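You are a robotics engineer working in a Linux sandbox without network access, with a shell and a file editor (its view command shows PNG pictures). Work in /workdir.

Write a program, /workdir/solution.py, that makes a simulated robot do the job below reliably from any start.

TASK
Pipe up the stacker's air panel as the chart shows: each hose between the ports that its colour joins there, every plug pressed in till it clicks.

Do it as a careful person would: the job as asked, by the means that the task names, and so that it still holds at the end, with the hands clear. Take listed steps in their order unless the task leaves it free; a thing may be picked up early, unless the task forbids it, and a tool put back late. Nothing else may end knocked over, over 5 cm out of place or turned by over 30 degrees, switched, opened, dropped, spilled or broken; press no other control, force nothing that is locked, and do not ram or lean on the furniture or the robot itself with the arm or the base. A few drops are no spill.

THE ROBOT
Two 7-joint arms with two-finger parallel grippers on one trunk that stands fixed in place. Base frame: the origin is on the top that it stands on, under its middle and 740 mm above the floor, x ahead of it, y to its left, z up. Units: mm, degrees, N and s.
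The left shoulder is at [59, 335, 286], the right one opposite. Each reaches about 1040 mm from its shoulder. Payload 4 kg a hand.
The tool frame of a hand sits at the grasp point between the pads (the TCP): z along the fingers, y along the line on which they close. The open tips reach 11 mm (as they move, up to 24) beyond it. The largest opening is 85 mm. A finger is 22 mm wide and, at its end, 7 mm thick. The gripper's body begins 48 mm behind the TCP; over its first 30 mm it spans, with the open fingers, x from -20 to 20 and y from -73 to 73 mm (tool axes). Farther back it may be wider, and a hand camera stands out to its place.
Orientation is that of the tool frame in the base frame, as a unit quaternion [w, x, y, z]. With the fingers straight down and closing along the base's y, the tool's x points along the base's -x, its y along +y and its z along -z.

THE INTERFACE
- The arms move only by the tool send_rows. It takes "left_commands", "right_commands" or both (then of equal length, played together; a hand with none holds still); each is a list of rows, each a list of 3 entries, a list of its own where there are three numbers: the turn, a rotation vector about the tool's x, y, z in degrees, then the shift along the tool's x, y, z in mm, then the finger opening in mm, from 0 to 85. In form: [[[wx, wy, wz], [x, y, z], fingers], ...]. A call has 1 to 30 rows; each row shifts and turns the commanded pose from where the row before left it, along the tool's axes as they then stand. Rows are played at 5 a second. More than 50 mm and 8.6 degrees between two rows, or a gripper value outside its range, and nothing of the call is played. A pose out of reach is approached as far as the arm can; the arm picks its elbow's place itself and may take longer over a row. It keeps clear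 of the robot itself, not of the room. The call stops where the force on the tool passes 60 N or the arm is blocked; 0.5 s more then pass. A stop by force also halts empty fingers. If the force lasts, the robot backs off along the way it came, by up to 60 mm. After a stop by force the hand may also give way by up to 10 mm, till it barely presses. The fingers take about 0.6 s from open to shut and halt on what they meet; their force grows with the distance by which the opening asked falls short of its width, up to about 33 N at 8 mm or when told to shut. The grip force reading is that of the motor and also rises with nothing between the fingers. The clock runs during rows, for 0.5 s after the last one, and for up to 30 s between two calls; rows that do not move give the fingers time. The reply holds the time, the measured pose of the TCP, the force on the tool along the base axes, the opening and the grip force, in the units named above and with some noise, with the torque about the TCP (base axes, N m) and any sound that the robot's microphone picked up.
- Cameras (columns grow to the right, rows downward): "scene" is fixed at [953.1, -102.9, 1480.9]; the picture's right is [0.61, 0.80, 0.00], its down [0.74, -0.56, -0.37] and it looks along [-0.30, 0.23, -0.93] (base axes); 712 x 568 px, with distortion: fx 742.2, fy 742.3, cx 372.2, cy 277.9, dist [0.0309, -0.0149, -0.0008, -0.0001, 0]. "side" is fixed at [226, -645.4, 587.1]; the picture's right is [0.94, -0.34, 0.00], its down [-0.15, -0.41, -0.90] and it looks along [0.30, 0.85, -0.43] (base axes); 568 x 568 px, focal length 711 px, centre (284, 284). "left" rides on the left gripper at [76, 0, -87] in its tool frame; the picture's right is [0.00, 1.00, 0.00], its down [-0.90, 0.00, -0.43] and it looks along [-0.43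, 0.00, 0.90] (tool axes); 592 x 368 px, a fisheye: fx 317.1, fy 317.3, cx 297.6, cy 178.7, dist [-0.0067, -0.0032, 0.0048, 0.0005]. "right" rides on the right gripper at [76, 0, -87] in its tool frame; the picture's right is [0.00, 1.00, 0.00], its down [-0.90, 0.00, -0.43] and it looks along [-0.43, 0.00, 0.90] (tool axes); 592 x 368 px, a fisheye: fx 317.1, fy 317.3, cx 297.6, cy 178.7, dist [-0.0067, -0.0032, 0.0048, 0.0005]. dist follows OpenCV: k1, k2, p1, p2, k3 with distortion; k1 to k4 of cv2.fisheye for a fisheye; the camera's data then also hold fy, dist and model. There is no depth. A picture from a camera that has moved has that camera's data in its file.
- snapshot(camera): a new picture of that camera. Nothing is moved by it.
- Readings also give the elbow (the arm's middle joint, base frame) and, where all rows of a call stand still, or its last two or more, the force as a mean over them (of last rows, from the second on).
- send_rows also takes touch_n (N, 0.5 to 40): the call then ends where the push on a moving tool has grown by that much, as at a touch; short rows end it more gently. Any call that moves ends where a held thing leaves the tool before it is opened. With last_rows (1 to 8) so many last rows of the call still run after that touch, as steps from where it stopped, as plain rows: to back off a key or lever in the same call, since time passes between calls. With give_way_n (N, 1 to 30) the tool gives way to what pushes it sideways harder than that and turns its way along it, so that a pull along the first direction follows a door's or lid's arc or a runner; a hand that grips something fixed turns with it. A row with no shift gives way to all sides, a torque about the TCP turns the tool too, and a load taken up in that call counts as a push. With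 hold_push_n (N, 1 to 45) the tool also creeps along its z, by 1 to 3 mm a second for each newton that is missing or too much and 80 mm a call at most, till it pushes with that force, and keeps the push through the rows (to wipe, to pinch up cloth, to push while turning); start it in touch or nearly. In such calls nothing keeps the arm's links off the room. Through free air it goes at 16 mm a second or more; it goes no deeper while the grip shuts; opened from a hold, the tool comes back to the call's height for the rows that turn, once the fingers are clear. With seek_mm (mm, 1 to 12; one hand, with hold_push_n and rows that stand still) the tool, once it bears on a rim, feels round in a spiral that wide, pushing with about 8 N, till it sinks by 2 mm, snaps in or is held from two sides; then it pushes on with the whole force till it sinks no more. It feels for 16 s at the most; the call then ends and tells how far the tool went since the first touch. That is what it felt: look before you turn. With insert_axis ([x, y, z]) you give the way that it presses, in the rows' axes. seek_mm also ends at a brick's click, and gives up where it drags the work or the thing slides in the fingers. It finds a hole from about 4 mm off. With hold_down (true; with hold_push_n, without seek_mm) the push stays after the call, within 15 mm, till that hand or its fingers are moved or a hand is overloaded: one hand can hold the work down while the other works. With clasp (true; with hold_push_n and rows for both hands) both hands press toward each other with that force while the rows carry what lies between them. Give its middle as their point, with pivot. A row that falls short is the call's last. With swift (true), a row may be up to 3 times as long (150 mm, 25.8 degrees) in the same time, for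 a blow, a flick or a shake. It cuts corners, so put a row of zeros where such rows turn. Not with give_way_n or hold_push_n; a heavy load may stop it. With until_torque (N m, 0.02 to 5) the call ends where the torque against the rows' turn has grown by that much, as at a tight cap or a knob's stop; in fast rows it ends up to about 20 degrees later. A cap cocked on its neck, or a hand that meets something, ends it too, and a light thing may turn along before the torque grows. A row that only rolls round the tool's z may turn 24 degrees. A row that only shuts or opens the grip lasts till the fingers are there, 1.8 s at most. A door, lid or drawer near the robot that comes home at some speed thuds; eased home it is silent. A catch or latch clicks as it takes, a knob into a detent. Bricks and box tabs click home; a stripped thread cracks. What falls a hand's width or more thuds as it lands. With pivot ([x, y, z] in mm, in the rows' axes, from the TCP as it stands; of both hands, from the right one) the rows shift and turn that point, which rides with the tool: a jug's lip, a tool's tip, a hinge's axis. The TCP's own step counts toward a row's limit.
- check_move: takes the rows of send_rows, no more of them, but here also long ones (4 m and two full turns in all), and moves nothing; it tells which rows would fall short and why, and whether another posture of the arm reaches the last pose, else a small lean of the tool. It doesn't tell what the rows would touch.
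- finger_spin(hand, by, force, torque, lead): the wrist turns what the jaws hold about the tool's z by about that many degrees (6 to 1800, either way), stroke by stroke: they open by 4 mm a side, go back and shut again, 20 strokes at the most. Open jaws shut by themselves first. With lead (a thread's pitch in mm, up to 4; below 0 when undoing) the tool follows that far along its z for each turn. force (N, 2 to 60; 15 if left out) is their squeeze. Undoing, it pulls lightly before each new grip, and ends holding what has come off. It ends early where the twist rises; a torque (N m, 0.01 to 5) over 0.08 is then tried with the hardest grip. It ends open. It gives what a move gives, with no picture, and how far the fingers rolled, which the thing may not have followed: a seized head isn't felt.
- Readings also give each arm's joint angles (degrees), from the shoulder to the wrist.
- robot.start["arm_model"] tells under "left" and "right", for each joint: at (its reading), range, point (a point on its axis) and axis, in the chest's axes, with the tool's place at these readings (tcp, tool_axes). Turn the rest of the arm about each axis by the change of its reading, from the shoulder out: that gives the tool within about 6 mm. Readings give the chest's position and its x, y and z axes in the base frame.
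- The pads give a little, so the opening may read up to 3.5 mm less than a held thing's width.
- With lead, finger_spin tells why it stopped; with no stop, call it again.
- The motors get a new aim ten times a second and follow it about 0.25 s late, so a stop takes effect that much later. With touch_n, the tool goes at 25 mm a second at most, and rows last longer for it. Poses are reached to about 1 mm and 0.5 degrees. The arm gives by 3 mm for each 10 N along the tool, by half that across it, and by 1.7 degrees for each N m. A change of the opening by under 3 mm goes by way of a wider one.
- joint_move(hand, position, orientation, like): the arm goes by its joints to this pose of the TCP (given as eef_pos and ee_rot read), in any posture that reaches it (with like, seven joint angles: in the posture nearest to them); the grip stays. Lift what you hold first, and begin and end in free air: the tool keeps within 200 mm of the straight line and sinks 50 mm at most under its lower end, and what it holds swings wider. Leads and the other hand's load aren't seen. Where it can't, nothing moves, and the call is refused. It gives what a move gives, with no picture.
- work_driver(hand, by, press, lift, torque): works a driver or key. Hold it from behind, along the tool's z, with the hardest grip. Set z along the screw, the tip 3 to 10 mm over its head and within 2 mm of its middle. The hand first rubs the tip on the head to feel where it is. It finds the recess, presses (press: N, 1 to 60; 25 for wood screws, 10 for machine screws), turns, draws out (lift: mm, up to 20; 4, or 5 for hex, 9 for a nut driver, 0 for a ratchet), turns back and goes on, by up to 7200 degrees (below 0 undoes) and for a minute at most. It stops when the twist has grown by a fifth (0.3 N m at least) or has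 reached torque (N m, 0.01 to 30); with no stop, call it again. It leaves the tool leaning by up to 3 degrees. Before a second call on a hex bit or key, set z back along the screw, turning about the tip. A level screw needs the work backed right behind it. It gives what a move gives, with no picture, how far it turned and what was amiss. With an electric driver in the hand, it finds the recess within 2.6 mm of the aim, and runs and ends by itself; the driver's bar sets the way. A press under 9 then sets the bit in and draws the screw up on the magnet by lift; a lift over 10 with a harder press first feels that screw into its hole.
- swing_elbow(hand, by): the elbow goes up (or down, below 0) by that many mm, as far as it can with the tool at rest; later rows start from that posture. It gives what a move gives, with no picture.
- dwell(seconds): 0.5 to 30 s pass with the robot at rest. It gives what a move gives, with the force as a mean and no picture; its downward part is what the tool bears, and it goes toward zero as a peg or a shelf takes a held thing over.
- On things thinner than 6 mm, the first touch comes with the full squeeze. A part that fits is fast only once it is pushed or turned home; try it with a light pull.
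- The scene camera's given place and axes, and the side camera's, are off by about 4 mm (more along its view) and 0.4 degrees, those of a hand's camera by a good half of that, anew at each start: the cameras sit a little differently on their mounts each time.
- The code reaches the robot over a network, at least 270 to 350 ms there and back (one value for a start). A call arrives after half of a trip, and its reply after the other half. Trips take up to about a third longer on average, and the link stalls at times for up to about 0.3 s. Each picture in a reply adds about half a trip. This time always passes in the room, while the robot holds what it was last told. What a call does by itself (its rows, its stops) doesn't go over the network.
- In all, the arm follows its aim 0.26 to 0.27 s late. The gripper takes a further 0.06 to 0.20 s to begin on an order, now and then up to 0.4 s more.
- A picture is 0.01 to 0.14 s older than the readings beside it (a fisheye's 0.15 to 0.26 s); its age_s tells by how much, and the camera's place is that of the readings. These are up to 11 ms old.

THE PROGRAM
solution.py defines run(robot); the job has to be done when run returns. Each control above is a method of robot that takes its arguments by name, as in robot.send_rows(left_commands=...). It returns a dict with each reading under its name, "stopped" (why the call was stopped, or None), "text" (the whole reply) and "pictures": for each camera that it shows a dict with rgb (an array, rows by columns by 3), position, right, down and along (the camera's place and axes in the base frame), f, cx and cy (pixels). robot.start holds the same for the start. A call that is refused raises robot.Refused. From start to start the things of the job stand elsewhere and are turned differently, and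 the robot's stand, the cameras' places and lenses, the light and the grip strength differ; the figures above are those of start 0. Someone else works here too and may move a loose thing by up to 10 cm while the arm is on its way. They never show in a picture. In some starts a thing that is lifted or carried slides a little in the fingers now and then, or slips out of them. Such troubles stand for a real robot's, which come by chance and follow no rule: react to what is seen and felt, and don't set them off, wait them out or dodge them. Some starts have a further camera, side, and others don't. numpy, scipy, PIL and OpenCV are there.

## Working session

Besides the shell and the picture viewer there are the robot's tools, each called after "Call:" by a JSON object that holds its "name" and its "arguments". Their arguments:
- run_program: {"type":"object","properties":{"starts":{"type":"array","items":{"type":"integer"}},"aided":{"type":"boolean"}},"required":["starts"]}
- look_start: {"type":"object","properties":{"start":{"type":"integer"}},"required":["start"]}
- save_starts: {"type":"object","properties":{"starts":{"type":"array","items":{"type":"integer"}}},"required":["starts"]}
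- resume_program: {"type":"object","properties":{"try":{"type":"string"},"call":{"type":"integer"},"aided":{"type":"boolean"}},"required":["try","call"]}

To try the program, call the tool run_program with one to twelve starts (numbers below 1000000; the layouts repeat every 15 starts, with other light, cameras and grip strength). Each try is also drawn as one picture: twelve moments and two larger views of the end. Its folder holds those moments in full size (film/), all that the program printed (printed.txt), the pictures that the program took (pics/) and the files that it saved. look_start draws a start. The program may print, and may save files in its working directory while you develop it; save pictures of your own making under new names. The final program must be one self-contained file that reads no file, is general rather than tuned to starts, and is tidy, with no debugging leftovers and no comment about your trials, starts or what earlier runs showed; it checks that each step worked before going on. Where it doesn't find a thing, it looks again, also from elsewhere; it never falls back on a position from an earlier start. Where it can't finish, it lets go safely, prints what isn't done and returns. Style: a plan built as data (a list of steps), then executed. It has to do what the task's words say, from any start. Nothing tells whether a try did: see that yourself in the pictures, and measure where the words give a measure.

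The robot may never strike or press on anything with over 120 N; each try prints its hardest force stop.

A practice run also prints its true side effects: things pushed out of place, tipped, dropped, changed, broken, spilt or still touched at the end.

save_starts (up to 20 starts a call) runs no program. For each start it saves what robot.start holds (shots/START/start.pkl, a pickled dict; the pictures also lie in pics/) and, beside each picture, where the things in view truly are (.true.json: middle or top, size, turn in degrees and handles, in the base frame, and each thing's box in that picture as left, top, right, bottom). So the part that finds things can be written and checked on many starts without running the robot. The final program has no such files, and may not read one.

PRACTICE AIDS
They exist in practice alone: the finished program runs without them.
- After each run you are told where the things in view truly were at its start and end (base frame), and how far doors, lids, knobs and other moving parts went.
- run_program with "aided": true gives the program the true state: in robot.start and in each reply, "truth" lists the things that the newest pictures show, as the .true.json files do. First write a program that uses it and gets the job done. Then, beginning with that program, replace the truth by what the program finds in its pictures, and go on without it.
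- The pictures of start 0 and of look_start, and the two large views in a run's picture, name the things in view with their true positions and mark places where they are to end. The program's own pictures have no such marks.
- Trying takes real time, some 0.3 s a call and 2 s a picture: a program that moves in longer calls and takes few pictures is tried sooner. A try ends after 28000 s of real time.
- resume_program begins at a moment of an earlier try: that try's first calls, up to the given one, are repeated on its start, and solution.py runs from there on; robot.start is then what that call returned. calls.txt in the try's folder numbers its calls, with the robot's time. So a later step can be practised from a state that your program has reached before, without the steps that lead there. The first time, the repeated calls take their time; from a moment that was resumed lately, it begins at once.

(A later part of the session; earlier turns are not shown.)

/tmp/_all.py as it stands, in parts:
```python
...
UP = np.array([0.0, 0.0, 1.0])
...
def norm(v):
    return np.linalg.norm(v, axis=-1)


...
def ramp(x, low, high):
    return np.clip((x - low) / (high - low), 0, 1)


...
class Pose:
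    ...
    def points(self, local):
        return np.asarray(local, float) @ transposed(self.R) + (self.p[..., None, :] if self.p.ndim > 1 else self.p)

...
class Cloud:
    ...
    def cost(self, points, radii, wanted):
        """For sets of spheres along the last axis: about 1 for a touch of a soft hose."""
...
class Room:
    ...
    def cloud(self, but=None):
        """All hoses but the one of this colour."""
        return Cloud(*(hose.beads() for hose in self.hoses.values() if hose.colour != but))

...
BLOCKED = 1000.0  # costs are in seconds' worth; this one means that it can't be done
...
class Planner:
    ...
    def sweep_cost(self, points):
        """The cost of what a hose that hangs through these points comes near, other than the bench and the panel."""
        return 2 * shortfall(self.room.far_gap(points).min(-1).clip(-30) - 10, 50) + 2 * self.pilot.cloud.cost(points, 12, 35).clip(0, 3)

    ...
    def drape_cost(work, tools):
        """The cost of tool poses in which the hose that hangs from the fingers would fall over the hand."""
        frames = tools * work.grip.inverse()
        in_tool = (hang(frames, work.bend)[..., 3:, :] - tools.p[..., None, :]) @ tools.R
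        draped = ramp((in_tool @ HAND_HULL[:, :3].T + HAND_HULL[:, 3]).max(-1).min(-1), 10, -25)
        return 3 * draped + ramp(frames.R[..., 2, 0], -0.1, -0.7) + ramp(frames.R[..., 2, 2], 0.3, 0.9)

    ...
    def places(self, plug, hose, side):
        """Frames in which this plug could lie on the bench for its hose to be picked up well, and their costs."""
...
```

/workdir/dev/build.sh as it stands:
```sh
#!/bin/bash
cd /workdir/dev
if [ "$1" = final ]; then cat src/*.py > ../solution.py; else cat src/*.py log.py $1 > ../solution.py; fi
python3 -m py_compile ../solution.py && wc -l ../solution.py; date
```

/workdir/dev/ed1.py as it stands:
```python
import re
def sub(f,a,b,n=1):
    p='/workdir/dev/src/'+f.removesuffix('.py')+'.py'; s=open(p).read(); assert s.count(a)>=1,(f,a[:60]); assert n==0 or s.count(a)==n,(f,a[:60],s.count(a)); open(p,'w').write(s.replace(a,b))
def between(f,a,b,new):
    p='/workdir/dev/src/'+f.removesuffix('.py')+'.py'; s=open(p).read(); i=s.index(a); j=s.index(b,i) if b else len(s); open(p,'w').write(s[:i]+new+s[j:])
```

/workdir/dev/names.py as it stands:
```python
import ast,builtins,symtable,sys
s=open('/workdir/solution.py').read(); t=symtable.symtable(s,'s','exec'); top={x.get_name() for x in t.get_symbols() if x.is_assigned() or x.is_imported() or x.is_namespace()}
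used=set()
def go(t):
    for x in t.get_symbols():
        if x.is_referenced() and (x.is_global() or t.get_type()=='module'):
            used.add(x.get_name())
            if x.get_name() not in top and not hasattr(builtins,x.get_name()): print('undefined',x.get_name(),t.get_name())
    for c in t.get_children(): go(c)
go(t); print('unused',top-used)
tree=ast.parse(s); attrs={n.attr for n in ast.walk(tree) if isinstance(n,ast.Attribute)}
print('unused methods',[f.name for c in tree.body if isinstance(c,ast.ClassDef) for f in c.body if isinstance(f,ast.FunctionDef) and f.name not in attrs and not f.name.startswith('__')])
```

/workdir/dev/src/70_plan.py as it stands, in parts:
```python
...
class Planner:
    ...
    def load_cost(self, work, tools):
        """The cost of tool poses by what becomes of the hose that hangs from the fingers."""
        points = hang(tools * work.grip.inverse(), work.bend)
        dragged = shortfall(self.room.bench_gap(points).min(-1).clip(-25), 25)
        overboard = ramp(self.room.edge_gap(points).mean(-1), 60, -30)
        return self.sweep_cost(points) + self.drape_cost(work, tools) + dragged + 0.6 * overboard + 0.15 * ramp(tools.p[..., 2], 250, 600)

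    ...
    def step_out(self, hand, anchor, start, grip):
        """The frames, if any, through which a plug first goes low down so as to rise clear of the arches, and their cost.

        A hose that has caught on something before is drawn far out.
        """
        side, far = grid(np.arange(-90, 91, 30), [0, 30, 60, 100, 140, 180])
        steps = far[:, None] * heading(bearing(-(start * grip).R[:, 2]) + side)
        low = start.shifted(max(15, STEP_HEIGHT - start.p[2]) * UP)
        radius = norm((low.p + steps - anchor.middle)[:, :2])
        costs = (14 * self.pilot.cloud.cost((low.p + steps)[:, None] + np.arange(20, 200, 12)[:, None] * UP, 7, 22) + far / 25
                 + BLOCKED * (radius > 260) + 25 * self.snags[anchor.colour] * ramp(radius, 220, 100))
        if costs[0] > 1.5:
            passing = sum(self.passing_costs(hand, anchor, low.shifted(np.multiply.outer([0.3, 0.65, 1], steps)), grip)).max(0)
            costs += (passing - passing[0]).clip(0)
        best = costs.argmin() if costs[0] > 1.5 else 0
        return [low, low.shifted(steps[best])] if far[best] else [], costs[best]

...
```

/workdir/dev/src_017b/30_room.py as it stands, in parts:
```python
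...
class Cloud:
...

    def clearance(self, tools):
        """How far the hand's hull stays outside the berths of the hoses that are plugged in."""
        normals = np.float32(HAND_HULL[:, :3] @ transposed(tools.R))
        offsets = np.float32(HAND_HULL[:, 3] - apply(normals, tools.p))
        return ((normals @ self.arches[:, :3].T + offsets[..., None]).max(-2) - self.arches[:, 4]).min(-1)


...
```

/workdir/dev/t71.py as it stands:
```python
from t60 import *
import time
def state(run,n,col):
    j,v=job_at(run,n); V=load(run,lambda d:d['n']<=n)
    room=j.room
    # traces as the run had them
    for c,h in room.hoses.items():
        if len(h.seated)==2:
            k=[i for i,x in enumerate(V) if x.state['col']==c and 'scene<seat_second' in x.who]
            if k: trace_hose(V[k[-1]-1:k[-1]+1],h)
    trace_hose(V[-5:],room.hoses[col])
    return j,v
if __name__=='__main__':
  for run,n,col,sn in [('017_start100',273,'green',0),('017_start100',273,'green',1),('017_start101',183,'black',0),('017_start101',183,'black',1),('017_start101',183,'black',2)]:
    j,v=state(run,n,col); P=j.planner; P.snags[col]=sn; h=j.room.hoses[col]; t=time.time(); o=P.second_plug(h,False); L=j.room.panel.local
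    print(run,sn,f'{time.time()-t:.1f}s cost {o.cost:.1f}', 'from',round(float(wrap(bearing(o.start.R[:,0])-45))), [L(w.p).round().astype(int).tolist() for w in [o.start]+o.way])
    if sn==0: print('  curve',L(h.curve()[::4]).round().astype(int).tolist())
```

View /workdir/dev/m1.png

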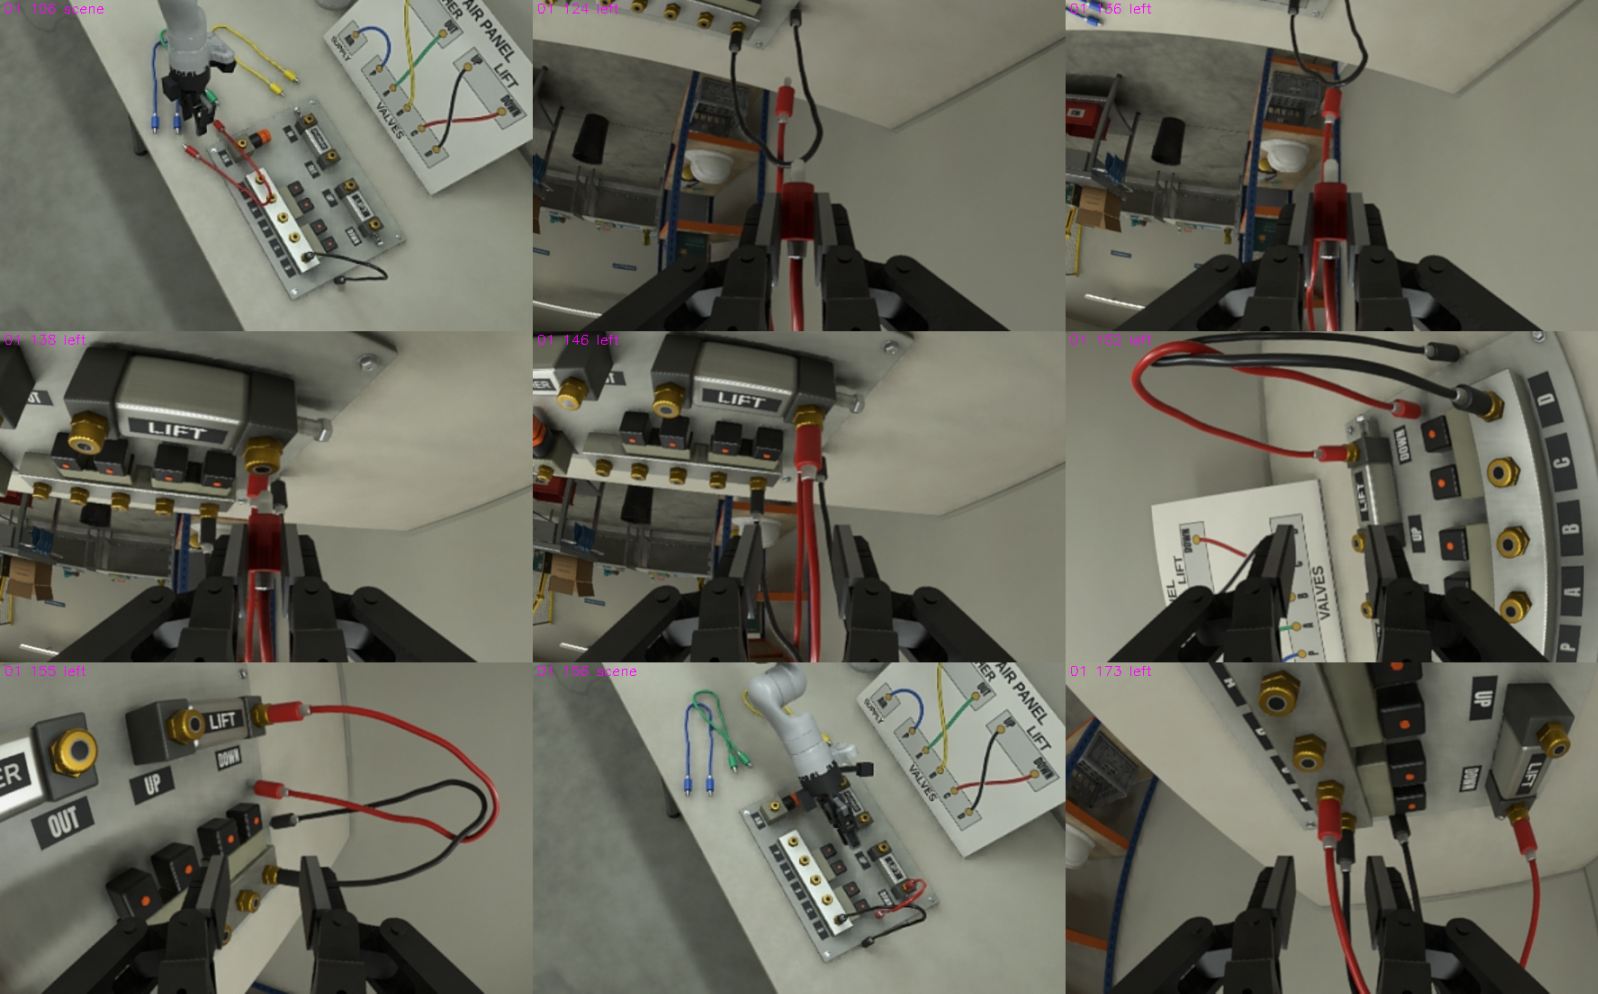

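```bash
cd /workdir/dev; export OMP_NUM_THREADS=1 OPENBLAS_NUM_THREADS=1; python3 - <<'E'
from ed1 import *
sub('70_plan','''        return self.sweep_cost(points) + self.drape_cost(work, tools) + dragged + 0.6 * overboard + 0.15 * ramp(tools.p[..., 2], 250, 600)''',
'''        return (self.sweep_cost(points) + self.drape_cost(work, tools) + self.pilot.cloud.hooking(points[..., 0, :], points[..., -1, 2])
                + dragged + 0.6 * overboard + 0.15 * ramp(tools.p[..., 2], 250, 600))''')
sub('30_room','''    def clearance(self, tools):''','''    def hooking(self, places, bottoms):
        """From 0 to 1, the risk that what swings under these places down to these heights gets behind a plugged-in hose."""
        near = ramp(norm(np.float32(places[..., None, :2]) - self.arches[:, :2]), 170, 100)
        return (near * ramp(self.arches[:, 2] - np.float32(bottoms[..., None]), -20, 60)).max(-1)

    def clearance(self, tools):''')
sub('70_plan','''        costs = (14 * self.pilot.cloud.cost((low.p + steps)[:, None] + np.arange(20, 200, 12)[:, None] * UP, 7, 22) + far / 25
                 + BLOCKED * (radius > 260) + 25 * self.snags[anchor.colour] * ramp(radius, 220, 100))''','''        rises, snags = (low.p + steps)[:, None] + np.arange(20, 200, 12)[:, None] * UP, self.snags[anchor.colour]
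        costs = (14 * self.pilot.cloud.cost(rises, 7, 55 if snags else 22) + far / 25 + BLOCKED * (radius > 260)
                 + 25 * (snags > 1) * ramp(radius, 220, 100))''')
sub('70_plan','A hose that has caught on something before is drawn far out.','A hose that has caught on something before is given more room, and then drawn far out.')
E
./build.sh; python3 t71.py | grep -v curve | cut -c1-200; cat t70.py; (timeout 500 python3 t70.py 11 > o11.txt 2>&1 & timeout 500 python3 t70.py 5 > o5.txt 2>&1; wait); cut -c1-200 o11.txt o5.txt
```

```text
3061 ../solution.py
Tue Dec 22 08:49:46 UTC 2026
017_start100 0 8.6s cost 17.3 from -165 [[-82, 65, 34], [-82, 65, 100], [-111, 73, 100], [-111, 73, 204], [-109, 86, 240], [-104, 100, 240], [-98, 113, 240], [-89, 126, 240], [-78, 139, 240], [-65, 15
017_start100 1 8.2s cost 18.1 from -165 [[-82, 65, 34], [-82, 65, 100], [-140, 49, 100], [-140, 49, 205], [-137, 68, 241], [-130, 87, 241], [-119, 106, 241], [-105, 123, 241], [-87, 138, 241], [-65, 1
017_start101 0 8.7s cost 34.2 from 30 [[111, 46, 36], [111, 46, 100], [131, 24, 100], [131, 24, 131], [138, 49, 202], [135, 77, 237], [119, 106, 237], [91, 131, 237], [52, 147, 202], [5, 150, 131], [5
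017_start101 1 9.4s cost 34.9 from 30 [[111, 46, 36], [111, 46, 100], [139, 37, 100], [139, 37, 130], [141, 62, 200], [132, 89, 236], [114, 115, 236], [85, 135, 236], [48, 148, 200], [5, 150, 130], [5
017_start101 2 6.1s cost 38.6 from 30 [[111, 46, 36], [111, 46, 100], [162, 218, 100], [162, 218, 130], [127, 204, 200], [98, 189, 236], [73, 175, 236], [50, 165, 236], [28, 158, 200], [5, 150, 130], 
from t10 import *
import fake, lib
def go(s,verbose=False):
    f,rig,room,pilot,pl,ch=setup(s)
    known = [room.panel.points([(x, y, 0) for x in PANEL_BLOCKS[0, :2] for y in PANEL_BLOCKS[0, 2:4]]),room.chart.points([[-CHART_HALF_WIDTH, 0, 0], [CHART_HALF_WIDTH, 0, 0]])]
    room.claim(np.concatenate(known + [hose.curve() for hose in room.hoses.values()]))
    job=Job(f); job.rig,job.room,job.pilot,job.planner=rig,room,pilot,pl; sc=job.scout=Scout(rig,room,pilot); sc.surveyed=set(HANDS); pilot.park('right')
    def ref(h,*a):
        for p in h.loose: p.match=1; p.flat=True
        h.path=usual_curve(*h.plugs)
        return h.loose
    sc.refresh=sc.locate=ref; sc.look=sc.scene=lambda:None; sc.gaping=lambda *a:False
    sc.hanging=sc.partner=lambda c,p,*a:Plug(c,p*[1,1,0]+80*heading(bearing(job.held.R[:,0])+job.work.bend)+29*UP,-UP,1.)
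    job.last_look=lambda h,e:e
    lib.trace_hose=lambda *a:0
    sr,jm=f.send_rows,f.joint_move; out=[]; worst={}
    def send(**k):
        r=sr(**k); r['heard']=''
        if k.get('hold_push_n')==22: r['heard']='snap'
        return r
    def jmove(**k):
        if job.holding:
            h=k['hand']; tools=rig.arms[h].chain(line(rig.joints(h),k['like'],20))[2]; fr=tools*job.work.grip.inverse(); P=hang(fr,job.work.bend)
            it=(P[...,3:,:]-tools.p[...,None,:])@tools.R
            for n,v in dict(b=room.bench_gap(P).min(),c=room.chart_gap(P).min(),r=room.far_gap(P).min(),h=pilot.cloud.tree.query(P.reshape(-1,3))[0].min(),d=(it@HAND_HULL[:,:3].T+HAND_HULL[:,3]).max(-1).min()).items(): worst[n]=min(worst.get(n,99),v)
        return jm(**k)
    f.send_rows=send; f.joint_move=jmove
    def note(tag):
        w=job.work; out.append(f"{w.plug.colour[:3]}{tag}{w.hand[0]}"+(f" b{w.back}" if w.back else '')+f" {w.cost:.0f}"+(f" T{angle_between(w.way[-1].R[:,2],-UP):.0f}" if worst else '')+''.join(f' {n}{v:.0f}!' for n,v in worst.items() if v<dict(b=5,c=25,r=0,h=20,d=0)[n])); worst.clear()
    for n,tag in (('set_down','S'),('press_in','+')):
        def w(tag=tag,g=getattr(job,n)):
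            def h(*a): note(tag); return g(*a)
            return h
        setattr(job,n,w())
    t=time.time(); turns=pl.order()
    und=execute(job,[Step(c,job.fit,(c,n),3) for c,n in turns])
    print(s,f'cpu {time.time()-t:.0f} sim {f.t:.0f}',und,' | '.join(out),flush=True)
for s in sys.argv[1:]: go(int(s))
11 cpu 203 sim 534 [] blaSl b18 32 T59 | bla+l 9 T27 | redSl 36 T59 | red+l 22 T59 | red+l 9 | bla+l 13 | yel+l 11 T90 | yel+l 2 | gre+l 29 T90 | gre+l 16 | blu+l 9 T90 | blu+l 3
5 cpu 201 sim 549 [] blaSl 23 T59 | bla+l 18 T59 | redSl 46 T59 | red+l 23 T59 | red+l 10 | bla+l 11 | yel+r 11 T90 | yel+l 2 | gre+l 33 T90 | gre+l 15 | blu+l 11 T90 | blu+l 5
```

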